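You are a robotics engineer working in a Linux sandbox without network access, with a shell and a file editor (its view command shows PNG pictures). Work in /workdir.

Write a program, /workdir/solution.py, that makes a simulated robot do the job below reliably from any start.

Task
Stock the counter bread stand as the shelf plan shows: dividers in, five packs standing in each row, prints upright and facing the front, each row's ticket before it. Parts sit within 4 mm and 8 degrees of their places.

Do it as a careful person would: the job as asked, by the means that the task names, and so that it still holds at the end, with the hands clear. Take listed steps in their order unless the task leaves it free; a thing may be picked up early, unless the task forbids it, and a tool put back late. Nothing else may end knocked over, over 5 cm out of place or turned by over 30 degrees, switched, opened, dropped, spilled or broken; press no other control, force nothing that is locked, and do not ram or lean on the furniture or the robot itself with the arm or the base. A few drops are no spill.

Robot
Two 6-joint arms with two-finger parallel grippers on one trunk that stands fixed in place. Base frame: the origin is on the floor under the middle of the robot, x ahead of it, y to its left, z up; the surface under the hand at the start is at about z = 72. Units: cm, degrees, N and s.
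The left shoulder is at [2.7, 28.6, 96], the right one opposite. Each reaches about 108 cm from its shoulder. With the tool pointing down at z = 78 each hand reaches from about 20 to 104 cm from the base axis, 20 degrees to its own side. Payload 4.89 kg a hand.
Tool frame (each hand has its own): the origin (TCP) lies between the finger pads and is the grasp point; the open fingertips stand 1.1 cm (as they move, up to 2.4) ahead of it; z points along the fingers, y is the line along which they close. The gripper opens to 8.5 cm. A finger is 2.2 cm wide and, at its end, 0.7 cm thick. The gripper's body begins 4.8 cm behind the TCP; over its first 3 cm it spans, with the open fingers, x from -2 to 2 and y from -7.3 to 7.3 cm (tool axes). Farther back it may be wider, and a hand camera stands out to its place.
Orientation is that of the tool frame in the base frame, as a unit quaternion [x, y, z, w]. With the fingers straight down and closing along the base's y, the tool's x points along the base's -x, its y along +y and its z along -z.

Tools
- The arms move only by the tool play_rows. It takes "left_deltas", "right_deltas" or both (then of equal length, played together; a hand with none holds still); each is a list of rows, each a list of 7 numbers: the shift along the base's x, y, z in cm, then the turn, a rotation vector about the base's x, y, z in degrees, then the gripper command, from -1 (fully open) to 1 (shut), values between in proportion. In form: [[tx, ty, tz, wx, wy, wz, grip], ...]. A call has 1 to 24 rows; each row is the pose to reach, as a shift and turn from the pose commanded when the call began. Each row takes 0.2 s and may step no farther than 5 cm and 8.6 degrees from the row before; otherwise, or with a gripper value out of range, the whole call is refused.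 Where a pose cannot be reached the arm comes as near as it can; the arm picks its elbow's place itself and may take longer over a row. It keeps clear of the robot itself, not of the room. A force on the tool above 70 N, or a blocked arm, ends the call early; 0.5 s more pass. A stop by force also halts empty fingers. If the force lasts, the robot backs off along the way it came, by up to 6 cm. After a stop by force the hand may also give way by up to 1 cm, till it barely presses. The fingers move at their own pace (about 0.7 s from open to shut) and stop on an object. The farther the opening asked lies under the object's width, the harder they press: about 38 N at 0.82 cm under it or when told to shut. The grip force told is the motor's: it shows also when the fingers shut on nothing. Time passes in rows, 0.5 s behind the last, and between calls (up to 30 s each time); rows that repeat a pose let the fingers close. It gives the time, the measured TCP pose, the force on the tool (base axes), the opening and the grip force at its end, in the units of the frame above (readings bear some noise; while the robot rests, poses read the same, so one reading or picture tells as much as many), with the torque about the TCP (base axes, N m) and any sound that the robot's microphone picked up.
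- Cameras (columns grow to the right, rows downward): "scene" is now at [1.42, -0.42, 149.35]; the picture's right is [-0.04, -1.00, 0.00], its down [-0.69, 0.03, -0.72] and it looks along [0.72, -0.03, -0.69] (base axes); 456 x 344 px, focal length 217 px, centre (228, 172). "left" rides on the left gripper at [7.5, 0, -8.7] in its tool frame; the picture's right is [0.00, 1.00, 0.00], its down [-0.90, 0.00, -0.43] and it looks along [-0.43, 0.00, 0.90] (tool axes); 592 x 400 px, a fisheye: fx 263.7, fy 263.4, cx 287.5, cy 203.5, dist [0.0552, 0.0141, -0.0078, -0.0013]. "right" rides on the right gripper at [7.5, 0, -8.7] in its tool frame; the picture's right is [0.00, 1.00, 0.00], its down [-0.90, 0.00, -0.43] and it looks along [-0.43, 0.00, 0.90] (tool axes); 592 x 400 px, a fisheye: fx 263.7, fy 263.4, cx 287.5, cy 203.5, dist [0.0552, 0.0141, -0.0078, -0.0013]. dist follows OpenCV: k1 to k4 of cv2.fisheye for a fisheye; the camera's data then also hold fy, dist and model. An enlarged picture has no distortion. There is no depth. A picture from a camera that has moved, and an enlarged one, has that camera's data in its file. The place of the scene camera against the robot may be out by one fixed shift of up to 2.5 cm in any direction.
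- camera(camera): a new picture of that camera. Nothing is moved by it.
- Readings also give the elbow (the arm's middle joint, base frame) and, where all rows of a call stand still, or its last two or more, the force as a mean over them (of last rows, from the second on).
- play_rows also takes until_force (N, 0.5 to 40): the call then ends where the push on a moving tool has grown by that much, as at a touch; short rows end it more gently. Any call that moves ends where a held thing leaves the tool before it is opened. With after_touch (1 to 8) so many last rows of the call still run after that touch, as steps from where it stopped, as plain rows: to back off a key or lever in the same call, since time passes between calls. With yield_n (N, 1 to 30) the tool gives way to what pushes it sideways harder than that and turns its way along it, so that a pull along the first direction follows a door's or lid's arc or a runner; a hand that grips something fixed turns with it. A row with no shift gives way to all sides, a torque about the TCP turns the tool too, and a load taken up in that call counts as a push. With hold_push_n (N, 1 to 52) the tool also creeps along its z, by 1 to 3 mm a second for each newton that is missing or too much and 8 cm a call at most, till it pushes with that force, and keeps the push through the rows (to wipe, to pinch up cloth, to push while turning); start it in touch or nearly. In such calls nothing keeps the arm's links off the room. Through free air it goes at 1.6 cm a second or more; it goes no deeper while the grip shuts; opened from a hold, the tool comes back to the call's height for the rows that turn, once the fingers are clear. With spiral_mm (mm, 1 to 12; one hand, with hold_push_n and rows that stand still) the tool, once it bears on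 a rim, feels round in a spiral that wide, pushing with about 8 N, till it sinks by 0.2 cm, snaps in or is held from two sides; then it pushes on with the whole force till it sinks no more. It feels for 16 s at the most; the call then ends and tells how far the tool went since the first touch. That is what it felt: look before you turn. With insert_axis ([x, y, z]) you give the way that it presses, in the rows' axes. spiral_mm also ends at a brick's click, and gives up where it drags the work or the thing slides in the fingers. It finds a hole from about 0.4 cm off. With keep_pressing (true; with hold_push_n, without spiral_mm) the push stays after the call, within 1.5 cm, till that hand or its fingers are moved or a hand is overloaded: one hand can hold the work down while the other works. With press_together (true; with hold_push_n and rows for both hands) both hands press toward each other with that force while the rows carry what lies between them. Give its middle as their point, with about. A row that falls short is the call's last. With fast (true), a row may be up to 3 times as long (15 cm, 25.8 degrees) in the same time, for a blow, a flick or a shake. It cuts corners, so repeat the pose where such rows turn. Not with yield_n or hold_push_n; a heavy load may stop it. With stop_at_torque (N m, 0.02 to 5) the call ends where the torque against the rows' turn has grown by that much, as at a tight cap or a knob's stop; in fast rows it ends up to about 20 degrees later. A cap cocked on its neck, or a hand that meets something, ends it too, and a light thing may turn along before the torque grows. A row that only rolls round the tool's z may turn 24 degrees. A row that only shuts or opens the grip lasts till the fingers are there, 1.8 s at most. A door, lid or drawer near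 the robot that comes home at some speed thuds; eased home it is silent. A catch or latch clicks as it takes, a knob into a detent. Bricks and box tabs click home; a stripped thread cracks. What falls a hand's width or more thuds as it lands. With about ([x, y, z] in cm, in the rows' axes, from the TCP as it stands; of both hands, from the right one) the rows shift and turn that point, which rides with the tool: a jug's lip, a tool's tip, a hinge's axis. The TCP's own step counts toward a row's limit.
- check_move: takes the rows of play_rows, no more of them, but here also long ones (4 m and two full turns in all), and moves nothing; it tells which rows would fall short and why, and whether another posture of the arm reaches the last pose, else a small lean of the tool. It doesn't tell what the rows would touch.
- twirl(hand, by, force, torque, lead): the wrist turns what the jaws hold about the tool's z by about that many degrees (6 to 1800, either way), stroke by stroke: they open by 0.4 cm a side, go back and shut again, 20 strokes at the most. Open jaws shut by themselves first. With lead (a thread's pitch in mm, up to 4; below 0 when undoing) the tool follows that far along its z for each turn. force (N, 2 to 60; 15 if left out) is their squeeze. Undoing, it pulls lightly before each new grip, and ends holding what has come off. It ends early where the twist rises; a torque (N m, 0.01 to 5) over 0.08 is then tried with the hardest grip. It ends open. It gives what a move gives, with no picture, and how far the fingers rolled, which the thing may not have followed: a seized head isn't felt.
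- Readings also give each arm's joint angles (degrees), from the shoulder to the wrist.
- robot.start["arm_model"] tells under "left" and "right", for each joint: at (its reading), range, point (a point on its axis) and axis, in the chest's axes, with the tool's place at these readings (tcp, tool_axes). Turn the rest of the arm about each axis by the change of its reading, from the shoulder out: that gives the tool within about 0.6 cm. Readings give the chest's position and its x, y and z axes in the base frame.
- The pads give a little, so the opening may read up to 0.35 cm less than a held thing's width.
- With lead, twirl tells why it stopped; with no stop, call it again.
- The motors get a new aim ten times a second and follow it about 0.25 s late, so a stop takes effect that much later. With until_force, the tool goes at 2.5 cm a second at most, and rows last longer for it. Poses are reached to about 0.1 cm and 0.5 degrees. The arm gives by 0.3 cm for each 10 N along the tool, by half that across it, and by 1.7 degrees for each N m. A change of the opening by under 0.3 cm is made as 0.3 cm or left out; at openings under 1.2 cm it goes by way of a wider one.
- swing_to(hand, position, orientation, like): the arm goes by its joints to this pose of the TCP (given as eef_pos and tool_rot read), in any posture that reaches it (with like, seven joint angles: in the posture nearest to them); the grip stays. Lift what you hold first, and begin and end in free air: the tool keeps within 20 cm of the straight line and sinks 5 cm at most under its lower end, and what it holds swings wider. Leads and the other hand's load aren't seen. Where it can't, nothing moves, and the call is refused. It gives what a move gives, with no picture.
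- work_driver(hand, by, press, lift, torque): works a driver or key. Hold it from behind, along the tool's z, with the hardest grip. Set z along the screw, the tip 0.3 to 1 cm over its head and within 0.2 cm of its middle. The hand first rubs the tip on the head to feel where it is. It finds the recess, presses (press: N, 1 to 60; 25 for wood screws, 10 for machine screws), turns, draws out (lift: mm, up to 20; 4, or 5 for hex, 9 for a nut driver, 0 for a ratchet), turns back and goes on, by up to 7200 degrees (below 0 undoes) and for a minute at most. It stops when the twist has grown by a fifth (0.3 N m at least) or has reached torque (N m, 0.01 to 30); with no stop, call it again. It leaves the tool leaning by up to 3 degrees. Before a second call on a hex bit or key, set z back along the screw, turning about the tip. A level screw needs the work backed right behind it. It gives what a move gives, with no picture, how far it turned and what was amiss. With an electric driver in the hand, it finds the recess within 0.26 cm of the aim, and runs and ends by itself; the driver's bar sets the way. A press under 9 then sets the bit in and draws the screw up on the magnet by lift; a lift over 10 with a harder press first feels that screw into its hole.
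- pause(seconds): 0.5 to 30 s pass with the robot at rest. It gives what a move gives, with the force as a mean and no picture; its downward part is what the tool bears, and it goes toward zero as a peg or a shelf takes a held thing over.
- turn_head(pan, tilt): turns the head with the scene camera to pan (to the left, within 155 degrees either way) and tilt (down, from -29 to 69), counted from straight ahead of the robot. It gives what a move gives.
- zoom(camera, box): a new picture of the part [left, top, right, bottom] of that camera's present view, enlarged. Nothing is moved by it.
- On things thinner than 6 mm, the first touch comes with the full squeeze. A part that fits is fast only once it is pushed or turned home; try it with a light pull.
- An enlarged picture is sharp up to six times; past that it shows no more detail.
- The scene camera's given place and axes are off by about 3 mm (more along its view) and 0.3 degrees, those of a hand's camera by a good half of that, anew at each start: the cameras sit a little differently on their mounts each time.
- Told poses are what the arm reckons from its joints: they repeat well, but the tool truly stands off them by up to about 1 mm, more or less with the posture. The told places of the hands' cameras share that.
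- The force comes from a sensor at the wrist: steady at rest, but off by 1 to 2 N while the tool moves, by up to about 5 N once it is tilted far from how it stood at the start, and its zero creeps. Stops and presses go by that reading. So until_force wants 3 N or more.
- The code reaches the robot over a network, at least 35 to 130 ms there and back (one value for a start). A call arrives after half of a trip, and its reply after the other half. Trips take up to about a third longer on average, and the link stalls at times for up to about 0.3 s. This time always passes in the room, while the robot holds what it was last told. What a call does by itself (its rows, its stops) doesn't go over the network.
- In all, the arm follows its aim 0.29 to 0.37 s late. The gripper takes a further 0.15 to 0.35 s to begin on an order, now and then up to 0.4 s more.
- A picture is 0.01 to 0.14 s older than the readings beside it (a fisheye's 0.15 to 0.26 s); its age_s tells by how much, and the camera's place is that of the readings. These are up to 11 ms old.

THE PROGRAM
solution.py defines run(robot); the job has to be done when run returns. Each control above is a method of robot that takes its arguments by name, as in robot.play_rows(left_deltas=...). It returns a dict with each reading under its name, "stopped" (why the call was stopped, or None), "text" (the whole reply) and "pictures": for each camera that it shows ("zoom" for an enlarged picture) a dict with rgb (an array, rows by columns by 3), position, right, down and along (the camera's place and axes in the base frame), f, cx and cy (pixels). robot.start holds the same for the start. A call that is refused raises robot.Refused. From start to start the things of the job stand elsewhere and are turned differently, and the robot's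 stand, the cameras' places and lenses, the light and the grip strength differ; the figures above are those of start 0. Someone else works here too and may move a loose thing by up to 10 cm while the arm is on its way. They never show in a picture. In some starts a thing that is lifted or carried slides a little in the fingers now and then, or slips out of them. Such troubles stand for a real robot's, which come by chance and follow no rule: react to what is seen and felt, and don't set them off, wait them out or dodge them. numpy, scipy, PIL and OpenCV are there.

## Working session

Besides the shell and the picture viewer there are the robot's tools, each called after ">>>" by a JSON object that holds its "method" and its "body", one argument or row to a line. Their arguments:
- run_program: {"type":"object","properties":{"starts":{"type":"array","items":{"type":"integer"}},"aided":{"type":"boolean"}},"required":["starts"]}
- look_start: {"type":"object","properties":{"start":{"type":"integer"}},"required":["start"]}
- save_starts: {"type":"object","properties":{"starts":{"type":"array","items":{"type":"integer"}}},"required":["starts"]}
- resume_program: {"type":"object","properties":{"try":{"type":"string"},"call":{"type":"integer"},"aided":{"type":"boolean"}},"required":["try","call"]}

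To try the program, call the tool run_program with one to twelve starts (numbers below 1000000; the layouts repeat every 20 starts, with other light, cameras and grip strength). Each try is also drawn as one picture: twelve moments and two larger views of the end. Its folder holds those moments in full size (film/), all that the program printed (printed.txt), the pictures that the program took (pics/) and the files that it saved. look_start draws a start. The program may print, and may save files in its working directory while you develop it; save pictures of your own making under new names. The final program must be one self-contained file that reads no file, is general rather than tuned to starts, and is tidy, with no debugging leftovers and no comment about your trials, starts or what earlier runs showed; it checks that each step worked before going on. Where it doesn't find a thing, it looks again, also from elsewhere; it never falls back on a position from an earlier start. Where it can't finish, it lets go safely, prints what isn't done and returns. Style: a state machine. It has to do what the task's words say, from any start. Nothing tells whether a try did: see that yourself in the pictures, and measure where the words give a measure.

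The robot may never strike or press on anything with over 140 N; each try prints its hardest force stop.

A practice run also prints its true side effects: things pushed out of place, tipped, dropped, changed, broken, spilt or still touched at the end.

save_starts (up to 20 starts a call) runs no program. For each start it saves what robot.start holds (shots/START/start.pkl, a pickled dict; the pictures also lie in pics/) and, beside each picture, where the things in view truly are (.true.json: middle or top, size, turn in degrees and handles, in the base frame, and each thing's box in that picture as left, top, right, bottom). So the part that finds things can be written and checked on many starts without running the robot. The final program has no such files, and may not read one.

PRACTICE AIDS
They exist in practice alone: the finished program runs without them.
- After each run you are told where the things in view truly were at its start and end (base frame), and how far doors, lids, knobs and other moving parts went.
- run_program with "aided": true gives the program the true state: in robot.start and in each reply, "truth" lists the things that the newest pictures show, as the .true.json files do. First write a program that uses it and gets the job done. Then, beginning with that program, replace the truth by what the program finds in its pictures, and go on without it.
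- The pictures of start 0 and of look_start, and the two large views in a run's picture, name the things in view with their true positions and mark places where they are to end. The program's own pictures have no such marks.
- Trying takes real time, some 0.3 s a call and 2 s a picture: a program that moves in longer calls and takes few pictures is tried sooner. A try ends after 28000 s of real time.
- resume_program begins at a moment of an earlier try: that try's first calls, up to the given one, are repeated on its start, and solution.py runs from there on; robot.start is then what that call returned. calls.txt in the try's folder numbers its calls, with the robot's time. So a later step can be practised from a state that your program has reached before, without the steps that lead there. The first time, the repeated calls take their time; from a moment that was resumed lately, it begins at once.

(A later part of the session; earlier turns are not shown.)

```bash
cd /workdir/dev; ls; diff -r src bak/src043; cat b.sh; cat x11.py
```

```text
all.png
b.sh
bak
c.py
dump.py
e.sh
e1.py
e10.py
e11.py
e12.py
e13.py
e14.py
e15.py
e2.py
e3.py
e4.py
e5.py
e6.py
e7.py
e8.py
e9.py
ed.py
ends.py
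f.sh
g.py
h.py
k.py
kin.py
last.py
lib0.py
m.png
mk.sh
mont.py
p.py
q.py
r.sh
s.py
slips.py
src
summ.py
t1.py
t10.py
t11.py
t12.py
t13.py
t14.py
t15.py
t16.py
t17.py
t18.py
t19.py
t2.py
t20.py
t21.py
t22.py
t23.py
t24.py
t25.py
t26.py
t27.py
t28.py
t29.py
t3.py
t30.py
t31.py
t32.py
t33.py
t34.py
t35.py
t36.py
t37.py
t38.py
t39.py
t4.py
t40.py
t41.py
t42.py
t43.py
t44.py
t45.py
t46.py
t47.py
t48.py
t49.py
t5.py
t50.py
t51.py
t52.py
t53.py
t54.py
t55.py
t56.py
t57.py
t58.py
t59.py
t6.py
t60.py
t61.py
t62.py
t63.py
t64.py
t65.py
t66.py
t67.py
t68.py
t69.py
t7.py
t70.py
t71.py
t72.py
t73.py
t74.py
t75.py
t8.py
t80.py
t81.py
t82.py
t83.py
t84.py
t9.py
t90.py
t91.py
t92.py
t93.py
tri.py
v.py
w.py
x1.py
x10.py
x11.py
x2.py
x3.py
x4.py
x5.py
x6.py
x7.py
x8.py
x9.py
x_base.py
x_drop.py
z_log.py
diff -r src/e_parts.py bak/src043/e_parts.py
42c42
<     glance: how far off the vertical it is best seen as it stands; stray_glances: those to try when it has fallen."""
---
>     glance, stray_glance: how far off the vertical it is best seen as it stands, and when it has fallen."""
45c45
<     glance, stray_glances, least_share, leeway = 13, [25], 0.3, 0.0
---
>     glance, stray_glance, least_share, leeway = 13, 25, 0.3, 0.0
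95c95
<     skin, least_evidence, stray_glances = BlankSkin(half), 30, [16]
---
>     skin, least_evidence, stray_glance = BlankSkin(half), 30, 16
249,250d248
<                   + [Grip(turn(y=side) @ grip_pose((0, y, -0.7), 4.4, yaw, 0), 4.4, 5.6, 4.1, 3)
<                      for side in (-90, 90) for y in (-2.1, 0, 2.1) for yaw in (-90, 90)]
258c256
<     glance, stray_glances = 38, [38, 13]
---
>     glance = stray_glance = 38
275,281d272
<     def paleness(self, pose, view):
<         """How pale the strip over the price is in the middle, where the lettering belongs, and at its ends."""
<         pose = fit(self.shapes[1:], [view], pose, [0.3, 0.3, 0.3, 0, 0, 0], reaches=(6, 3)).pose
<         points = [[(-0.2, y, z) for z in (1.4, 1.6, 1.8)] for y in (*np.linspace(-1.2, 1.2, 13), -2.3, -2, 2, 2.3)]
<         colour = sample(view.colour, view.project(apply(pose, points)))
<         return [np.median(part) for part in np.split(colour.min(2) / (colour.max(2) + 1), [13])]
< 
283,284c274,280
<         view = min(views, key=lambda view: view.directions_from(pose[None])[0, 0])
<         return max((pose, pose @ turn(x=180)), key=lambda way: self.paleness(way, view)[0])
---
>         """Its top is where the pale lettering is."""
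>         view = min(views, key=lambda view: unit(apply(inverse(pose), view.eye))[0])
>         lettering = [[(-0.2, y, z) for y in np.linspace(-1.2, 1.2, 13)] for z in (1.4, 1.6, 1.8)]
> 
>         def paleness(way):
>             colour = sample(view.colour, view.project(apply(way, lettering)))
>             return np.median(colour.min(2) / (colour.max(2) + 1))
286,288c282
<     def lacks_lettering(self, pose, view):
<         middle, ends = self.paleness(pose, view)
<         return view.directions_from(pose[None])[0, 0] < -0.4 and middle < ends + 0.05
---
>         return max((pose, pose @ turn(x=180)), key=paleness)
291,292c285
<         spots = [spot for paint in ("yellow", self.colour) for spot in view.spots(paint, TABLE_Z + 3, 10)]
<         return [pose[:3, 3] for pose in self.sightings(view)] + spots
---
>         return [pose[:3, 3] for pose in self.sightings(view)] + view.spots("yellow", TABLE_Z + 3, 10)
diff -r src/g_job.py bak/src043/g_job.py
303c303
<     def look_round(self, spot, glance):
---
>     def look_round(self, spot):
306c306
<         views = [view for yaw in (-100, 0, 100) for view in self.views_of([spot], 28, glance, yaw)]
---
>         views = [view for yaw in (-100, 0, 100) for view in self.views_of([spot], 28, part.stray_glance, yaw)]
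317,318c317,318
<         for spot, glance in itertools.product(spots, part.stray_glances):
<             views, found = self.look_round(spot, glance)
---
>         for spot in spots:
>             views, found = self.look_round(spot)
320c320
<                 views, found = self.look_round(found.pose[:3, 3], glance)
---
>                 views, found = self.look_round(found.pose[:3, 3])
329,331c329,330
<         kinds, view = dict.fromkeys(task.part for task in self.todo), views[len(views) // 2]
<         bodies = [kind.body(other) for kind in kinds
<                   for other in self.loose[kind] or kind.sightings(view) if apart(other, pose)[0] > 3]
---
>         bodies = [kind.body(other) for kind in dict.fromkeys(task.part for task in self.todo)
>                   for other in self.loose[kind] or kind.sightings(views[1]) if apart(other, pose)[0] > 3]
541c540
<         giver, part, seen = self.leg, self.part, self.leg.seat
---
>         giver = self.leg
544,549c543,545
<         if not isinstance(part, Divider):
<             views, found = self.look_round(seen[:3, 3], part.stray_glances[0])
<             seen = found.pose if found.share > part.least_evidence and apart(found.pose, seen)[0] < 8 else seen
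<             seen = part.right_way_up(seen, views) if views else seen
<         if self.holding() and not near(seen, giver.seat, 0.6 + patience / 5, 10 + 5 * patience):
<             held = inverse(giver.hand.pose) @ seen
---
>         found = not isinstance(self.part, Divider) and self.traced([giver.seat[:3, 3]])
>         if found and not near(self.seen, giver.seat, 0.6 + patience / 5, 10 + 5 * patience):
>             held = inverse(giver.hand.pose) @ self.seen
680c676
<         """Looks at what was set down; at a ticket from the front, to see that it is level and the right way up."""
---
>         """Looks at what was set down; at a ticket from the front, as only there it shows whether it is level."""
685,689c681
<         if not self.measure_part(place, view):
<             return self.trace
<         if view and part.lacks_lettering(self.seen, view):
<             self.seen, self.crowd = self.seen @ turn(x=180), self.crowd_round(self.seen, [view])
<         return self.judge
---
>         return self.judge if self.measure_part(place, view) else self.trace
#!/bin/bash
cd /workdir/dev
if [ "$1" = final ]; then cat src/*.py | grep -v '^ *note(' > ../solution.py; else cat src/*.py z_log.py "$@" > ../solution.py; fi
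python -m pyflakes ../solution.py 2>/dev/null; python -c "import ast;ast.parse(open('/workdir/solution.py').read())"; wc -l ../solution.py
# ---- DEV: resume with packs placed and the green ticket just lost by the right hand
_prep,_rp,_tu=Job.prepare,Job.read_plan,Job.true_up
def _prepare(s):
    s.spot=np.append(s.hands[1].pose[:2,3],75);c=s.counter;c.order=COLOURS;c.placed=c.tasks()[:17];c.order=None
    c.stand=shift(70.8,-8.8,72)@turn(z=-3.2);s.hands[1].park();return _prep(s)
def _true_up(s):
    _tu(s);s.counter.placed,s.todo=s.todo[:17],s.todo[17:];s.last_seen=[s.spot];s.left_behind[s.part]=[s.spot];return s.trace
Job.prepare,Job.true_up=_prepare,_true_up
```

```bash
cd /workdir/dev; cat t93.py; wc -l src/*; cat src/g_job.py
```

```text
exec(open('/workdir/dev/h.py').read())
import json
def pic(f):
    j=json.load(open(f));j['rgb']=cv2.imread(f.replace('json','png'))[:,:,::-1];return j
D=collections.defaultdict(list)
for d in sorted(glob.glob('/workdir/runs/04[37]_start*')):
    fs=sorted(glob.glob(d+'/pics/*_zoom.json'),key=lambda f:int(f.split('/')[-1].split('_')[0]))
    white=white_point([pic(f) for f in fs[3:6]])
    v=View(pic(fs[-3]),white,np.eye(4));tool=v.pose@inverse(CAMERA_ON_TOOL);v.screens=gripper_boxes(tool,8.5)
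    for c in('pink','blue'):
        t=Ticket(c)
        for P in t.sightings(v):
            m,e=t.paleness(P,v);D[c].append((round(float(m-e),3),d.split('start')[1],bool(t.lacks_lettering(P,v))))
for c,L in D.items(): print(c,len(L),sorted(L)[:4])
# way up in logged look-rounds
for f in sorted(glob.glob('/workdir/runs/0[234]*/log.pkl')):
    r=f.split('/')[-2];txt=open(f.replace('log.pkl','res.txt')).read()
    if r<'027' or not any(f'{s} {c} ticket' in txt for s in('trace','check_offer') for c in COLOURS): continue
    R=Run(r)
    for i,e in enumerate(R.v):
        n=[x[1] for x in R.notes(i) if x[0]=='part' and 'ticket' in x[1][0]] if e[8] in('trace','check_offer') else []
        if n and n[0][1]>7:
            name,share,P=n[0];part=Ticket(name.split()[0]);V=[R.view(j) for j in(i-2,i-1,i) if R.v[j][8]==e[8]]
            Q=part.right_way_up(P,V);tilt=angle_between(Q[:3,2],UP)
            t=[t['tilt'] for t in (V[-1].truth['truth'] or []) if t['name'].startswith(NAMES[part.colour][:4]) and 'ticket' in t['name']]
            if abs(tilt-90)>25: print(r[:3]+'/'+r.split('start')[1],e[8][0],part.colour[0],int(tilt),t,end=' | ')
    92 src/a_base.py
   153 src/b_shapes.py
   327 src/c_vision.py
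   245 src/d_hand.py
   309 src/e_parts.py
    94 src/f_cameras.py
   781 src/g_job.py
  2001 total
# ---------------------------------------------------------------- what is known of the counter

# seat: the part's pose in the stand's axes.
Task = collections.namedtuple("Task", "part seat")
# A part's way in one grip. in_the_air: seat is then a pose in the base frame; aside, touches: see Planner.first_leg.
Leg = collections.namedtuple("Leg", "cost hand grip seat in_the_air aside touches", defaults=[False, 0.0, 0])

COUNTER = np.array([(x, y, TABLE_Z + z) for x, z in ((EDGE_X, 0), (118, 28)) for y in (-72, 66)])
SWEEP = [np.array([x, y * way, TABLE_Z + 3]) for x, way in ((65, 1), (90, -1)) for y in (-50, -25, 0, 25, 50)]
MEETING_Z = TABLE_Z + 30
MEETINGS = [shift(68, 0, MEETING_Z) @ turn(z=yaw) @ turn(x=roll)
            for yaw in range(0, 360, 15) for roll in (0, -20, 20, -45, 45)]


class GiveUp(Exception):
    pass


class Counter:
    """The stand with the parts that are in it, and the shelf plan behind it."""

    def __init__(self):
        self.stand = self.plan = self.order = None
        self.placed = []

    def stand_sightings(self, view):
        guesses = headed_all_ways(view.spots("slate", TABLE_Z + 3, 25), shift(z=-3), 15)
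        fits = search([STAND], view, guesses, 15, [3, 3, 1.5, 0, 0, 8])
        return [shift(z=TABLE_Z - pose[2, 3]) @ pose for pose in distinct(fits, 0.55, 10)]

    def read_plan(self, view):
        """Finds the card, and reads the rows' colours off it from left to right."""
        label = shift(z=-4.3) @ PLAN_LEAN @ shift(y=-PLAN_COLUMNS[1])
        guesses = [shift(*spot) @ turn(z=angle) @ label
                   for spot in view.spots("yellow", TABLE_Z + 4.4, 8) for angle in range(-45, 46, 15)]
        for card in distinct(search(PLAN, view, guesses, 6, [3, 3, 0.3, 0, 0, 10]), 0.65, 0)[:1]:
            stripes = [apply(card, [(0, y + 1.1, z) for z in range(9, 24)]) for y in PLAN_COLUMNS]
            order = [max(COLOURS, key=lambda colour: view.painted(colour, stripe)) for stripe in stripes]
            if len(set(order)) == 3:
                self.plan, self.order = card, order
        return self.plan is not None

    def plan_boxes(self):
        return [] if self.plan is None else [(self.plan, *PLAN_BOX)]

    def part_boxes(self, margin=0.0, but=None):
        return [task.part.box(self.stand @ task.seat, margin) for task in self.placed if task is not but]

    def stand_boxes(self):
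        return [(self.stand, *box) for box in STAND_BOXES]

    def obstacles(self):
        return [*self.plan_boxes(), *self.stand_boxes(), *self.part_boxes()]

    def in_stand(self, pose):
        return count_inside(pose[:3, 3], [(self.stand, (-14, -19, 0), (13, 19, 14))]) > 0

    def over(self, part, seat, offset):
        """A part's pose this far, in the stand's axes, off where it is set down in a seat."""
        seat = part.as_set_down(seat)
        place = shift(*seat[:3, 3])
        return self.stand @ place @ offset @ inverse(place) @ seat

    def way_in(self, part, seat):
        """The poses that a hand has to allow for when it brings a part into a seat."""
        offsets = [shift(z=1.5) @ part.entry, *(offset for offset, _ in part.way_down)]
        leant = [offset @ turn(y=-part.play_in_hand[4]) for offset in offsets]
        return [self.over(part, seat, offset) for offset in (np.eye(4), *offsets, *leant)]

    def fit_stand(self, view, guess, spread, screens=()):
        """Fits the stand's outline together with the slots, or the dividers in them."""
        dividers = [task for task in self.placed if isinstance(task.part, Divider)]
        shapes = [STAND, *(Shape("white edge", [apply(seat, part.shapes[0].faces[0])]) for part, seat in dividers)]
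        hidden = [*screens, *((guess, *box) for box in SIDE_BOXES * (len(dividers) == 2)),
                  *(task.part.box(guess @ task.seat, (0.3, 0, 0)) for task in self.placed[2:])]
        return fit(shapes + [SLOTS] * (len(dividers) < 2), [view], guess, spread, hidden)

    def disturbed(self, task, views):
        part, seat = task.part, self.stand @ task.seat
        found = fit(part.shapes, views, seat, part.play_in_seat, self.stand_boxes() + self.part_boxes(-0.3, task))
        return found.share < 0.3 or not near(levelled(seat), levelled(found.pose), 0.65, 5.5)

    def is_foremost(self, task):
        return all(part is not task.part or seat[0, 3] >= task.seat[0, 3] for part, seat in self.placed)

    def tasks(self):
        """The job in the plan's order. The middle row comes last, so that packs can change hands in it."""
        divider, packs = Divider(), [Pack(colour) for colour in self.order]
        return ([Task(divider, shift(1.9, y, 4.9)) for y in SLOT_Y]
                + [Task(packs[row], shift(8.78 - 3.65 * place, ROW_Y[row], 5.7) @ turn(y=15))
                   for row in (0, 2, 1) for place in range(5)]
                + [Task(Ticket(colour), shift(-12.25, y, 3.0)) for colour, y in zip(self.order, ROW_Y)])

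    def stops(self, part):
        """Free seats where a part can be left for another hand or grip."""
        def count(y):
            return sum(isinstance(task.part, type(part)) and abs(task.seat[1, 3] - y) < 3 for task in self.placed)

        if isinstance(part, Pack):
            return [shift(-6.5, y, 5.7) for y in ROW_Y if count(y) < 4]
        if isinstance(part, Ticket):
            return [shift(-12.25, y, 3.0) @ turn(z=yaw) for y in ROW_Y if not count(y) for yaw in (0, 180)]
        return []


def raised(tool, distance):
    """The tool drawn upward in the plane of its pads."""
    return shift(*(distance * frame(UP, tool[:3, 1])[:3, 0])) @ tool


def cheapest(legs):
    return min([Leg(np.inf, None, None, None), *legs], key=lambda leg: leg.cost)


class Planner:
    """Finds the easiest way to bring a part to its seat: straight, by way of a stop, or from hand to hand."""

    def __init__(self, counter, hands, task):
        part = self.part = task.part
        self.hands, self.obstacles = hands, counter.obstacles()

        def legs_into(seat):
            return [Leg(cost, *hold, seat) for hold, cost in self.holds(counter.way_in(part, seat), part.grips).items()]

        straight = [leg for symmetry in part.symmetries for leg in legs_into(task.seat @ symmetry)]
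        self.legs = list(straight)
        for legs in map(legs_into, counter.stops(part)):
            onward = self.joined({(leg.hand, leg.grip): leg.cost for leg in legs}, straight)
            self.legs += [leg._replace(cost=leg.cost + 3 + onward.cost) for leg in legs]

    def holds(self, poses, grips, clearance=3.5):
        """What it costs to hold the part in all these poses, for each hand and grip that can."""
        costs = {}
        for grip in grips:
            tools, corners = [pose @ grip.pose for pose in poses], gripper_corners(grip.width + self.part.let_go)
            corners, slant = np.array([apply(tool, corners) for tool in tools]), angle_between(tools[0][:3, 2], -UP)
            if slant > 60 or corners[..., 2].min() < TABLE_Z + clearance or count_inside(corners, self.obstacles):
                continue
            for hand in self.hands:
                spare = hand.arm.spare(shift(z=max(TRAVEL_Z - tools[0][2, 3], 8)) @ tools[0], *tools)
                if spare > 0.4:
                    across = abs(tools[0][1, 3] - hand.arm.base[1])
                    costs[hand, grip] = grip.cost / 2 + slant / 30 + max(0.0, 1 - spare / 2) + across / 100
        return costs

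    @staticmethod
    def joined(holds, legs):
        """The cheapest of the legs that begin with one of the holds."""
        return cheapest(leg._replace(cost=leg.cost + holds.get((leg.hand, leg.grip), np.inf)) for leg in legs)

    def first_leg(self, source, crowd, failures):
        """The leg that takes the part up, if possible by a grip that hasn't failed yet.

        A stray part has a crowd of points round it. To touch fewer, the open fingers may come down a little aside."""
        part, pose = self.part, self.part.as_gripped(source)
        grips, clearance = (part.grips, 3.5) if crowd is None else (part.stray_grips(pose), 0.6)
        legs = []
        for (hand, grip), cost in self.holds([pose], grips, clearance).items():
            onward = [self.offer(hand, grip)] if grip in part.edge_grips else self.legs
            leg, tool = self.joined({(hand, grip): cost + 2 * failures[grip]}, onward), pose @ grip.pose
            if crowd is None:
                legs.append(leg)
                continue
            pinched = count_inside(crowd, gripper_boxes(tool, grip.width))
            for aside in np.array([0, -0.5, 0.5]) * (grip.ajar - grip.width - 0.5 * (not grip.soft)):
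                touches = (pinched + 2 * count_inside(crowd, hand_boxes(tool @ shift(y=aside), grip.ajar))) / 3
                legs.append(leg._replace(cost=leg.cost + touches / 6 + abs(aside), aside=aside, touches=touches))
        return cheapest(legs)

    def way_out(self, source, crowd):
        """The hand that drags a stray part into the open, its pose with the fingertips in the part, and the shift."""
        part, ways = self.part, [(np.inf, None, None, None)]
        top = part.body(source)[:, 2].max() - source[2, 3]
        for angle in range(0, 360, 30):
            spot = frame(source[:3, part.half.argmax()], UP, source[:3, 3]) @ turn(z=angle) @ shift(x=-part.half[2] / 2)
            holds = {hold: cost + count_inside(crowd, gripper_boxes(shift(z=top) @ spot @ hold[1].pose, 0.0)) / 6
                     for hold, cost in self.holds([shift(z=top) @ spot], FINGERTIPS, 0.6).items()}
            bumps = 0
            for distance in (3, 6, 9, 12) if holds else ():
                way, (hand, grip) = shift(*(distance * spot[:3, 0])), min(holds, key=holds.get)
                moved = part.as_gripped(way @ source)
                bumps += count_inside(crowd, [part.box(moved)]) / 30
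                cramped = part.cramped(moved, crowd) / 60 + max(EDGE_X + 7 - moved[0, 3], 0)
                cramped += 8 * (not self.holds([moved], part.edge_grips, 0.6))
                ways.append((holds[hand, grip] + distance + bumps + cramped, hand, spot @ grip.pose, way))
        return min(ways, key=lambda way: way[0])[1:]

    def offer(self, hand, grip):
        """The leg that ends with the part held out to the other hand."""
        inward, grips = (1, -1.2 * np.sign(hand.arm.base[1]), -0.1), self.grips_beside(grip)
        offers = [Leg(8 + angle_between((pose @ grip.pose)[:3, 2], inward) / 12, hand, grip, pose, True)
                  for pose in MEETINGS]
        return cheapest(leg._replace(cost=leg.cost + self.take_over(leg, grips).cost)
                        for leg in offers if leg.cost < 11.5 and hand.arm.spare(leg.seat @ grip.pose) > 2)

    def grips_beside(self, first):
        """The grips by which a second hand can take the part without touching the first."""
        body = np.concatenate([filled(pose, np.subtract(low, 0.35), np.add(high, 0.35))
                               for pose, low, high in hand_boxes(first.pose, first.width)])
        return [grip for grip in self.part.grips if not count_inside(body, hand_boxes(grip.pose, grip.ajar))]

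    def take_over(self, offer, grips):
        """The leg by which the other hand takes what is held out."""
        return self.joined(self.holds([offer.seat], grips), [leg for leg in self.legs if leg.hand is not offer.hand])


# ---------------------------------------------------------------- the state machine

class Job:
    """Each state is a method that does one step, checks it and returns the next state."""

    VISITS = 20

    def __init__(self, robot):
        self.link = Link(robot)
        self.hands = [Hand(self.link, side) for side in ("left", "right")]
        self.cameras = {hand: HandCamera(hand) for hand in self.hands}
        self.scene = SceneCamera(self.link)
        self.counter = Counter()
        self.todo, self.undone, self.disturbed = [], [], []
        self.repairs_left = 4
        self.visits, self.failures = collections.Counter(), collections.Counter()   # of states, of grips; per task
        self.overview = None                          # the newest view of the whole counter
        self.loose = collections.defaultdict(list)    # the poses of the parts to take, the next one first
        self.last_seen = []                           # spots at which to look first
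        self.left_behind = collections.defaultdict(list)   # spots where a part was lost or let lie
        self.seen = None                              # the pose of a part that was set down or traced
        self.crowd = None                             # boxes of the things round it, if it was traced
        self.hand, self.leg = self.hands[0], None     # the hand over the counter, and what is planned for the part
        self.held = self.taken_at = None              # the part's pose in the tool's axes; the tool's when taking it up
        self.probe = np.eye(4)                        # a shift of the seat, found by touch or by probing

    def run(self):
        state = self.prepare
        while state:
            self.visits[state] += 1
            try:
                if self.visits[state] > self.VISITS:
                    raise GiveUp(f"the step '{state.__name__}' does not succeed")
< truncated lines 274-520 >
...8)
        if self.use(self.leg.hand).travel(hover, self.leg.grip.ajar):
            self.failures[self.leg.grip] += 1
            return self.approach
        return self.aim if self.crowd is None else self.grasp

    def drag(self):
        """Rests the shut fingers lightly on a fallen part, and draws it along."""
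        hand, tool, way = self.planner().way_out(self.loose[self.part][0], self.crowd)
        if hand is None or self.use(hand).travel(raised(tool, 10), 0.0):
            return self.approach
        self.last_seen = [(way @ self.loose[self.part].pop(0))[:3, 3]]
        hand.go(raised(tool, 4.5), 1.5)
        hand.feel(raised(tool, -1), 0.1)
        note("drag", self.leg.cost, self.leg.touches, way[:2, 3], (hand.pose - tool)[2, 3])
        hand.play([hand.pose] * 4 + hand.line(hand.pose, way @ hand.pose, 0.2), hold_push_n=3)
        note("dragged", hand.force, (hand.pose - tool)[:3, 3])
        hand.go(raised(hand.pose, 8), 1.5)
        return self.trace

    def aim(self):
        """Looks again, and goes on only if the part is right under the fingers."""
        (source, *others), view = self.loose[self.part], self.look()
        if self.counter.in_stand(source):
            found = fit(self.part.shapes, [view], source, self.part.play_in_seat)
            seen = [found.pose, *others] if found.share > 0.4 else []
        else:
            seen = self.loose_parts(view, source)
        self.loose[self.part], self.last_seen = seen, [source[:3, 3]]
        if not seen:
            return self.trace
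        note("part", self.part.name, 1, seen[0])
        return self.grasp if near(levelled(seen[0]), levelled(source), 1.5, 6) else self.approach

    def grasp(self):
        source = self.loose[self.part].pop(0)
        self.last_seen = [source[:3, 3]]
        if not self.seize(self.leg, self.part.as_gripped(source)):
            return self.trace
        self.taken_at = self.hand.pose
        return self.carry

    def carry(self):
        hand, leg = self.use(self.leg.hand), self.leg
        hand.go(shift(z=3) @ hand.pose, 1)
        goal, height = (leg.seat @ inverse(self.held), MEETING_Z) if leg.in_the_air else (self.lookout(), TRAVEL_Z)
        stopped = self.holding() and hand.travel(goal, height=height)
        if not self.holding():
            return self.lost
        if stopped:
            return self.carry
        return self.check_offer if leg.in_the_air else self.align

    def check_offer(self):
        """The other hand looks at the print on what is held out; if that is askew, it is held out anew."""
        giver, part, seen = self.leg, self.part, self.leg.seat
        self.hand = next(hand for hand in self.hands if hand is not giver.hand)
        patience = self.visits[self.check_offer]
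        if not isinstance(part, Divider):
            views, found = self.look_round(seen[:3, 3], part.stray_glances[0])
            seen = found.pose if found.share > part.least_evidence and apart(found.pose, seen)[0] < 8 else seen
            seen = part.right_way_up(seen, views) if views else seen
        if self.holding() and not near(seen, giver.seat, 0.6 + patience / 5, 10 + 5 * patience):
            held = inverse(giver.hand.pose) @ seen
            leg = self.planner().offer(giver.hand, dataclasses.replace(giver.grip, pose=inverse(held)))
            if leg.cost == np.inf:
                raise GiveUp(f"the {self.part.name} cannot change hands")
            self.leg, self.held = leg, held
            return self.carry
        return self.take_over if self.holding() else self.lost

    def take_over(self):
        giver, planner = self.leg, self.planner()
        taker = planner.take_over(giver, planner.grips_beside(giver.grip))
        if taker.hand.travel(raised(giver.seat @ taker.grip.pose, 8), taker.grip.ajar):
            return self.check_offer
        if not self.seize(taker, giver.seat):
            return self.check_offer
        giver.hand.grip(giver.grip.ajar)
        giver.hand.go(giver.hand.pose @ shift(z=-10), 1)
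        giver.hand.park()
        return self.carry

    def align(self):
        """Measures the stand, and the part in the fingers, in one picture."""
        view, tool = self.look(WIDEST if isinstance(self.part, Divider) else WIDE), self.hand.pose
        if self.measure_stand(view, [self.part.box(tool @ self.held, 0.4)]) < 0.45 and not self.visits[self.survey]:
            return self.survey
        found = self.part.fit_in_hand(view, tool @ self.held)
        note("part", self.part.name, found.share, found.pose)
        if found.share > 0.3:
            self.held = inverse(tool) @ found.pose
        return self.revise if self.skew(self.leg.grip) > 10 else self.enter

    def revise(self):
        """A part that has rolled in the fingers goes the way that suits this grip, or else the floor levels it."""
        planner, seat = self.planner(), self.leg.seat
        leg = planner.joined({(self.hand, grip): self.skew(grip) / 3 for grip in self.part.grips}, planner.legs)
        self.leg = leg if leg.cost < 20 else self.leg
        note("revised", leg.cost, self.skew(self.leg.grip), self.leg.seat[:3, 3])
        if self.skew(self.leg.grip) > 10:
            self.held = inverse(self.leg.grip.pose)
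        return self.enter if near(self.leg.seat, seat, 0.1, 1) else self.carry

    def enter(self):
        """Brings the part to just over its seat."""
        hand, part = self.hand, self.part
        self.probe = part.probes[self.visits[self.back_out] % len(part.probes)]
        entry = self.tool_for(part.entry)
        if hand.follow([(shift(z=max(self.height_over(part.entry), 0)) @ entry, 2), (entry, 1.5)]):
            return self.back_out
        return self.perch if isinstance(part, Divider) else self.insert

    def perch(self):
        """Stands a divider in its slots with its nose on the front wall, and grips it anew in case it has slid.

        If the slots then press it sideways, the hand is off their middle."""
        hand, grip, perch = self.hand, self.leg.grip, self.part.perch
        hand.go(self.tool_for(shift(z=1) @ perch), 0.4, until_force=5)
        short = hand.feel(self.tool_for(shift(z=-0.7) @ perch), 0.15)
        note("sag", self.height_over(perch), hand.force)
        if not 0 < short < 2.2:
            return self.back_out
        hand.grip(grip.ajar)
        self.held = inverse(grip.pose) @ twist(untwist(grip.pose @ self.held) * [0, 1, 0, 1, 0, 1])
        hand.go(self.tool_for(perch), 0.4, until_force=5)
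        unloaded = hand.force
        hand.close(grip)
        self.probe = shift(y=GIVE * (hand.force - unloaded) @ self.counter.stand[:3, 1]) @ self.probe
        note("sides", self.probe[1, 3], 0)
        return self.feel_wall

    def feel_wall(self):
        """Lifts the divider a little and backs it up to the stand's back wall, till it gets no farther."""
        start, wall, beyond = (self.tool_for(nose_down(5, x, 5.0)) for x in (-0.7, 0, 1.3))
        if self.hand.go(start, 0.7):
            return self.back_out
        if self.hand.feel(beyond, 0.06) > 1.3:
            self.hand.feel(beyond, 0.06)
        felt = (self.hand.pose - wall)[:3, 3] @ self.counter.stand[:3, 0]
        note("wall", felt, self.hand.force)
        self.probe = shift(x=felt - 0.04) @ self.probe
        return self.insert if self.holding() else self.lost

    def insert(self):
        part = self.part
        self.hand.follow([(self.tool_for(pose), step) for pose, step in part.way_down], until_force=part.push)
        note("in", (self.hand.pose - self.tool_for(np.eye(4)))[:3, 3], self.hand.force)
        height = self.height_over(np.eye(4))
        if self.holding() and height < 0.6 + part.leeway * min(self.visits[self.back_out], 2):
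            return self.release
        return self.feel_slot if self.holding() and height < 1.6 and isinstance(part, Ticket) else self.back_out

    def feel_slot(self):
        """A ticket that stands on its holder's rim feels round for the slot."""
        self.hand.play([self.hand.pose] * 2, hold_push_n=6, spiral_mm=4, insert_axis=[0, 0, -1])
        off = (self.hand.pose - self.tool_for(np.eye(4)))[:3, 3] @ self.counter.stand[:3, :3]
        note("in", off, self.hand.force)
        self.probe = shift(*off[:2]) @ self.probe
        return self.release if self.holding() and off[2] < 0.45 else self.back_out

    def back_out(self):
        """The part has caught on something: it is lifted, and brought up again."""
        if not self.holding():
            return self.lost
        self.hand.go(shift(z=max(1 - self.height_over(self.part.entry), 0)) @ self.hand.pose, 1)
        return self.show if isinstance(self.part, Divider) else self.carry

    def show(self):
        """Turns a divider's face to the scene camera, with the dark stand behind it, to see how it is held."""
        hand, grip, part = self.hand, self.leg.grip, self.part
        hand.travel(self.crosswise(shift(*self.counter.stand[:3, 3]) @ shift(x=-13, z=17)))
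        meant = hand.pose @ inverse(grip.pose)
        view = self.scene.look(filled(*part.box(meant, 4)), hand_boxes(hand.pose, hand.opening))
        slip = part.slip(view, meant)
        note("shown", 0, slip)
        self.held = inverse(grip.pose) @ shift(*slip[:3])
        return self.level if abs(slip[4]) > 5 and self.visits[self.level] < 4 and self.holding() else self.carry

    def level(self):
        """Rights a tipped divider in the fingers by pressing its low end on the floor of the free rows."""
        tool = self.crosswise(self.counter.stand @ shift(-4, SLOT_Y[1], 4.4))
        if not self.hand.travel(shift(z=8) @ tool):
            self.hand.go(tool, 0.35, until_force=12)
        return self.show

    def release(self):
        hand, part = self.hand, self.part
        upright, self.held = self.tool_for(np.eye(4)), None
        hand.grip(self.leg.grip.width + part.let_go)
        hand.follow([(shift(z=lift) @ upright, step) for lift, step in ((1.7, 0.35), (3.8, 0.7), (9, 2))])
        return self.verify

    def verify(self):
        """Looks at what was set down; at a ticket from the front, to see that it is level and the right way up."""
        part, stand = self.part, self.counter.stand
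        place = part.as_set_down(self.leg.seat)
        spots = [apply(stand, place[:3, 3])] if isinstance(part, Ticket) else []
        view = next(self.views_of(spots, 27, part.glance, heading(stand)), None)
        if not self.measure_part(place, view):
            return self.trace
        if view and part.lacks_lettering(self.seen, view):
            self.seen, self.crowd = self.seen @ turn(x=180), self.crowd_round(self.seen, [view])
        return self.judge

    def judge(self):
        """A part that is not in its seat is taken up again; a pack in its seat has to lean like its fellows."""
        if not self.part.is_in(self.counter.stand @ self.task.seat, self.seen):
            self.loose[self.part].insert(0, self.seen)
            return self.approach
        if isinstance(self.part, Pack) and not 9 < roll_and_lean(self.seen)[1] < 21.5 and self.visits[self.lean] < 3:
            return self.lean
        return self.tick_off

    def lean(self):
        """With the shut fingers, tips an upright pack back, or pushes in the foot of one that slouches."""
        hand, grip, stand = self.use(self.leg.hand), self.leg.grip, self.counter.stand
        middle = shift(*self.seen[:3, 3]) @ turn(z=heading(stand))

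        def at(x, z):
            return middle @ shift(x, 0, z) @ grip.pose

        if roll_and_lean(self.seen)[1] < 15:
            height, end = 1.5, 0.3 * self.visits[self.lean] - 1.75
        else:
            height, end = -0.5, (inverse(middle) @ stand @ self.task.seat)[0, 3] - 2.6
        hand.travel(at(-3.2, 8), 0.0)
        hand.go(at(-3.2, 3.5), 1)
        hand.follow([(at(-3.2, height), 0.5), (at(end, height), 0.25)], until_force=4)
        hand.follow([(at(end - 0.4, height + 0.5), 0.5), (at(end + 1.4, 9), 2)])
        hand.grip(grip.ajar)
        return self.judge if self.measure_part(self.task.seat) else self.trace

    def tick_off(self):
        done = self.todo.pop(0)
        self.counter.placed.append(done)
        self.begin_task()
        return self.choose if self.todo and isinstance(self.part, type(done.part)) else self.inspect

    def lost(self):
        """The part has left the fingers."""
        self.held, self.last_seen = None, [np.append(self.leg.hand.pose[:2, 3], TABLE_Z + 3)]
        self.left_behind[self.part] += self.last_seen
        self.use(self.leg.hand)
        return self.trace

    def trace(self):
        """Looks for the part in any posture near where it was last."""
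        return self.judge if self.traced(self.last_seen) else self.find

    def give_up(self):
        """Puts back what is held, and goes on without this kind of part if the rest can do without it."""
        if self.held is not None:
            hand = self.use(self.leg.hand)
            hand.travel(shift(z=8) @ self.taken_at)
            hand.go(self.taken_at, 0.4, until_force=4)
            hand.grip(self.leg.grip.ajar)
            self.held = None
        dropped = [task for task in self.todo if task.part is self.part or isinstance(self.part, Divider)]
        self.undone += dropped
        self.todo = self.todo[len(dropped):]
        self.begin_task()
        return self.choose

    def inspect(self):
        """Looks over the packs. One that was disturbed after it had been placed is seen to again if it can be had."""
        counter = self.counter
        packs = [task for task in counter.placed if isinstance(task.part, Pack)]
        spots = [apply(counter.stand, (-3, y, 5)) for y in SLOT_Y if packs]
        views = list(self.views_of(spots, 27, 25, heading(counter.stand)))
        if views:
            self.measure_stand(views[-1])
            self.disturbed = [task for task in packs if counter.disturbed(task, views)]
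            note("disturbed", [(task.part.name, task.seat[0, 3]) for task in self.disturbed])
        task = next(filter(counter.is_foremost, self.disturbed), None)
        if task is None or not self.repairs_left:
            return self.choose if self.todo else self.finish
        counter.placed = [other for other in counter.placed if other is not task]
        self.todo, self.disturbed, self.repairs_left = [task, *self.todo], [], self.repairs_left - 1
        self.begin_task()
        return self.revisit

    def revisit(self):
        """Hovers over a part as if it had just been set down."""
        leg = self.leg = cheapest(self.planner().legs)
        if leg.cost == np.inf:
            raise GiveUp(f"no hand reaches the disturbed {self.part.name}")
        tool = self.counter.over(self.part, leg.seat, shift(z=9)) @ leg.grip.pose
        return self.revisit if self.use(leg.hand).travel(tool, leg.grip.ajar) else self.verify

    def finish(self):
        self.hand.park()


def run(robot):
    Job(robot).run()
```

```bash
cd /workdir/dev; sed -n 270,525p src/g_job.py
```

```text
            self.hand.park()
            self.hand = hand
        return hand

    def look(self, box=None):
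        return self.cameras[self.hand].look(box)

    def views_of(self, spots, distance, glance=13, yaw=0):
        """One view after the other of the spots, each from the free hand on its side."""
        free = [hand for hand in self.hands if self.held is None or hand is not self.leg.hand]
        for index, spot in enumerate(spots):
            if any(np.linalg.norm(spot - other) < 5 for other in spots[:index]):
                continue
            for hand in sorted(free, key=lambda hand: abs(hand.arm.base[1] - spot[1]) - 20 * (hand is self.hand)):
                pose = hand.viewpoint(spot, distance, glance, yaw)
                if pose is not None and not self.use(hand).travel(pose, FULL_OPENING):
                    yield self.look()
                    break

    def look_over_counter(self):
        self.hand.park()
        self.overview = self.scene.look(COUNTER, self.counter.plan_boxes())
        return self.overview

    def loose_parts(self, view, expected=None):
        """The parts of the present kind that are not in their seats. A file of packs goes on beyond the view."""
        view.screens += self.counter.part_boxes(0.2)
        poses = [pose for pose in self.part.sightings(view, expected)
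                 if not count_inside(pose[:3, 3], self.counter.part_boxes(0.3) + self.counter.plan_boxes())]
        while isinstance(self.part, Pack) and 0 < len(poses) < sum(task.part is self.part for task in self.todo):
            poses.append(levelled(poses[-1]) @ shift(x=CARTON_PITCH) @ turn(y=15))
        return poses

    def look_round(self, spot, glance):
        """Views of a spot from three sides, and the likeliest pose of the part in them, whatever its posture."""
        part, counter = self.part, self.counter
        views = [view for yaw in (-100, 0, 100) for view in self.views_of([spot], 28, glance, yaw)]
        if len(views) < 2:
            return views, Fit(shift(*spot), 0.0)
        known = [(other.skin, counter.stand @ seat) for other, seat in counter.placed]
        found = locate(part.skin, views, strewn(spot, 12), known + [(part.skin, pose) for pose in self.loose[part]])
        note("part", part.name, found.share, found.pose)
        return views, found

    def traced(self, spots):
        """Looks round one spot after the other till the part shows. What shows far off a spot gets a closer look."""
        part = self.part
        for spot, glance in itertools.product(spots, part.stray_glances):
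            views, found = self.look_round(spot, glance)
            if found.share > 0.75 * part.least_evidence and np.linalg.norm(found.pose[:2, 3] - spot[:2]) > 8:
                views, found = self.look_round(found.pose[:3, 3], glance)
            if found.share > part.least_evidence:
                self.seen, self.last_seen = part.right_way_up(found.pose, views), [found.pose[:3, 3]]
                self.crowd = self.crowd_round(self.seen, views)
                return True
        return False

    def crowd_round(self, pose, views):
        """Points in the things that stand round a part."""
        kinds, view = dict.fromkeys(task.part for task in self.todo), views[len(views) // 2]
        bodies = [kind.body(other) for kind in kinds
                  for other in self.loose[kind] or kind.sightings(view) if apart(other, pose)[0] > 3]
        fixed = [filled(*box) for box in self.counter.obstacles()]
        points = np.concatenate([woodwork(views, pose[:3, 3]), *bodies, *fixed])
        beyond = np.abs(apply(inverse(pose), points)) - self.part.half
        return points[(beyond.max(1) > 0) & (beyond.max(1) < 15)]

    def holding(self):
        return self.leg.hand.holds(self.leg.grip)

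    def skew(self, grip):
        """How far the held part is turned from where this grip would have it."""
        return angle_between(grip.pose[1, :3], self.held[:3, 1])

    def seize(self, leg, pose):
        """Goes down over a part and closes the fingers on it. If they don't hold it, they come up again."""
        hand, grip = leg.hand, leg.grip
        pose = pose @ shift(*(leg.aside * grip.pose[:3, 1]))
        tool = pose @ grip.pose
        short = np.inf if hand.go(raised(tool, 4.5), 1.5) else hand.feel(tool, 0.15)
        if short < 0.9:
            if short:
                short += 0.15
                hand.go(raised(tool, short))
            hand.close(grip)
            note("seize", short, hand.opening, hand.squeeze, hand.force)
            if hand.holds(grip):
                self.leg, self.held = leg, inverse(raised(tool, short)) @ pose
                return True
            hand.grip(grip.ajar)
        hand.go(raised(tool, 8), 2)
        self.failures[grip] += 1
        return False

    def measure_stand(self, view, screens=(), guess=None):
        """Tells what share of the stand the view shows where it was, or near a guess; a good fit updates its pose."""
        guess = self.counter.stand if guess is None else guess
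        found = self.counter.fit_stand(view, guess, [0.3, 0.3, 0.04, 0, 0, 0.6], screens)
        note("stand", found.share, found.pose)
        if found.share > 0.6:
            self.counter.stand = shift(z=TABLE_Z - found.pose[2, 3]) @ found.pose
        return found.share

    def measure_part(self, place, view=None):
        """Measures the part's pose near a place in the stand; False if it doesn't show there."""
        part, counter, view = self.part, self.counter, view or self.look()
        self.measure_stand(view, [part.box(counter.stand @ place, (1, 0, 0))])
        found = fit(part.shapes, [view], counter.stand @ place, part.play_in_seat, counter.stand_boxes())
        note("part", part.name, found.share, found.pose)
        self.seen, self.crowd, self.last_seen = found.pose, None, [found.pose[:3, 3]]
        return found.share > part.least_share

    def tool_for(self, offset):
        """The tool's pose that has the held part this far off its seat, in the stand's axes."""
        return self.counter.over(self.part, self.leg.seat, self.probe @ offset) @ inverse(self.held)

    def lookout(self):
        """Beside the seat and over everything, with the camera between the slots or straight over a divider."""
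        stand, over = self.counter.stand, self.tool_for(shift(z=14.4 - self.leg.seat[2, 3]))
        camera = inverse(stand) @ over @ CAMERA_ON_TOOL
        for y in [0] if isinstance(self.part, Divider) else sorted(SLOT_Y, key=lambda y: abs(y - camera[1, 3])):
            pose = shift(*((y - camera[1, 3]) * stand[:3, 1])) @ over
            if abs(y + 25 * camera[1, 2]) < 18 and self.hand.arm.spare(pose) > 0.5 and self.hand.passes(pose):
                return pose
        return over

    def crosswise(self, place):
        """The tool's pose that has the held part at a place, turned a quarter one way or the other."""
        tools = [place @ turn(z=yaw) @ inverse(self.held) for yaw in (-90, 90)]
        return max(tools, key=lambda tool: min(self.hand.arm.spare(tool), 3) - apart(self.hand.pose, tool)[1] / 180)

    def height_over(self, offset):
        return (self.hand.pose - self.tool_for(offset))[2, 3]

    # -- states

    def prepare(self):
        for hand in self.hands:
            self.cameras[hand].calibrate()
            hand.park()
        return self.survey

    def survey(self):
        """Finds the stand where it was, with the scene camera or with a hand's, and measures it from close by."""
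        counter, overview = self.counter, self.look_over_counter()
        sightings = map(counter.stand_sightings, itertools.chain([overview], self.views_of(SWEEP[:5], 45)))
        former = [] if counter.stand is None else [counter.stand]
        for rough in itertools.chain(former, itertools.chain.from_iterable(sightings)):
            for view in self.views_of([rough[:3, 3]], 36):
                slid = slide(STAND, view, rough, 14).pose
                nearer = fit([STAND], [view], slid, [2, 2, 0.1, 0, 0, 3], reaches=FAR).pose
                if any(self.measure_stand(view, guess=guess) > 0.6 for guess in (*former, nearer)):
                    self.scene.calibrate(overview, counter.stand)
                    return self.choose if counter.order else self.read_plan
        raise GiveUp("the stand is not to be found")

    def read_plan(self):
        counter = self.counter
        views = itertools.chain([self.overview], self.views_of([spot + (10, 0, 8) for spot in SWEEP[5:]], 45, 60))
        if not any(map(counter.read_plan, views)):
            raise GiveUp("the shelf plan is not to be found")
        for hand in self.hands:
            hand.tall_things = counter.plan_boxes()
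        self.todo = counter.tasks()
        self.begin_task()
        return self.true_up

    def true_up(self):
        for hand in sorted(self.hands, key=lambda hand: hand is not self.hand):
            self.cameras[self.use(hand)].true_up(self.counter.stand)
        return self.choose

    def choose(self):
        if not self.todo:
            return self.inspect
        if self.held is not None:
            return self.carry
        return self.approach if self.loose[self.part] else self.find

    def find(self):
        """Has a hand look where the part was last, where the scene camera gives a clue, and at last all over."""
        again, self.crowd = self.visits[self.find] > 1, None
        if again:
            self.look_over_counter()
        self.overview.screens = self.counter.plan_boxes() + self.counter.part_boxes(0.5)
        spots = self.last_seen + self.left_behind[self.part][:2] + self.part.clues(self.overview)
        for group in (spots, SWEEP) if again else (spots,):
            for view in self.views_of(group, 27, self.part.glance):
                self.loose[self.part] = self.loose_parts(view)
                if self.loose[self.part]:
                    return self.approach
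            if again and self.traced(group):
                return self.judge
        if again:
            raise GiveUp(f"a {self.part.name} is not to be found")
        return self.find

    def approach(self):
        """Picks a hand and a grip, and hovers over the part.

        One that has fallen into a tight spot is dragged out; one that can't be had waits till its fellows are gone."""
        poses, failures = self.loose[self.part], sum(self.failures.values())
        self.leg = self.planner().first_leg(poses[0], self.crowd, self.failures)
        fallen = self.crowd is not None and self.leg.grip not in self.part.grips
        tight = fallen and self.visits[self.drag] < failures + 3 * (self.leg.cost == np.inf or self.leg.touches > 4)
        waits = isinstance(self.part, Divider) if tight else self.leg.cost == np.inf or failures > 2
        if waits and len(poses) > 1 and not self.counter.in_stand(poses[0]):
            self.left_behind[self.part].insert(0, poses.pop(0)[:3, 3])
            self.failures.clear()
            self.crowd = None
            return self.approach
        if tight:
            return self.drag
        if self.leg.cost == np.inf:
            raise GiveUp(f"no hand can bring the {self.part.name} to its place")
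        note("leg", self.leg.hand.side, (self.part.grips + self.part.edge_grips).index(self.leg.grip), self.leg.cost, self.leg.aside, self.leg.touches, len(poses))
        hover = raised(self.part.as_gripped(poses[0]) @ self.leg.grip.pose, 8)
        if self.use(self.leg.hand).travel(hover, self.leg.grip.ajar):
            self.failures[self.leg.grip] += 1
            return self.approach
        return self.aim if self.crowd is None else self.grasp

    def drag(self):
        """Rests the shut fingers lightly on a fallen part, and draws it along."""
        hand, tool, way = self.planner().way_out(self.loose[self.part][0], self.crowd)
        if hand is None or self.use(hand).travel(raised(tool, 10), 0.0):
            return self.approach
        self.last_seen = [(way @ self.loose[self.part].pop(0))[:3, 3]]
        hand.go(raised(tool, 4.5), 1.5)
        hand.feel(raised(tool, -1), 0.1)
        note("drag", self.leg.cost, self.leg.touches, way[:2, 3], (hand.pose - tool)[2, 3])
        hand.play([hand.pose] * 4 + hand.line(hand.pose, way @ hand.pose, 0.2), hold_push_n=3)
        note("dragged", hand.force, (hand.pose - tool)[:3, 3])
        hand.go(raised(hand.pose, 8), 1.5)
        return self.trace

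    def aim(self):
        """Looks again, and goes on only if the part is right under the fingers."""
        (source, *others), view = self.loose[self.part], self.look()
        if self.counter.in_stand(source):
            found = fit(self.part.shapes, [view], source, self.part.play_in_seat)
            seen = [found.pose, *others] if found.share > 0.4 else []
        else:
            seen = self.loose_parts(view, source)
        self.loose[self.part], self.last_seen = seen, [source[:3, 3]]
        if not seen:
            return self.trace
        note("part", self.part.name, 1, seen[0])
        return self.grasp if near(levelled(seen[0]), levelled(source), 1.5, 6) else self.approach

    def grasp(self):
        source = self.loose[self.part].pop(0)
        self.last_seen = [source[:3, 3]]
        if not self.seize(self.leg, self.part.as_gripped(source)):
            return self.trace
        self.taken_at = self.hand.pose
```

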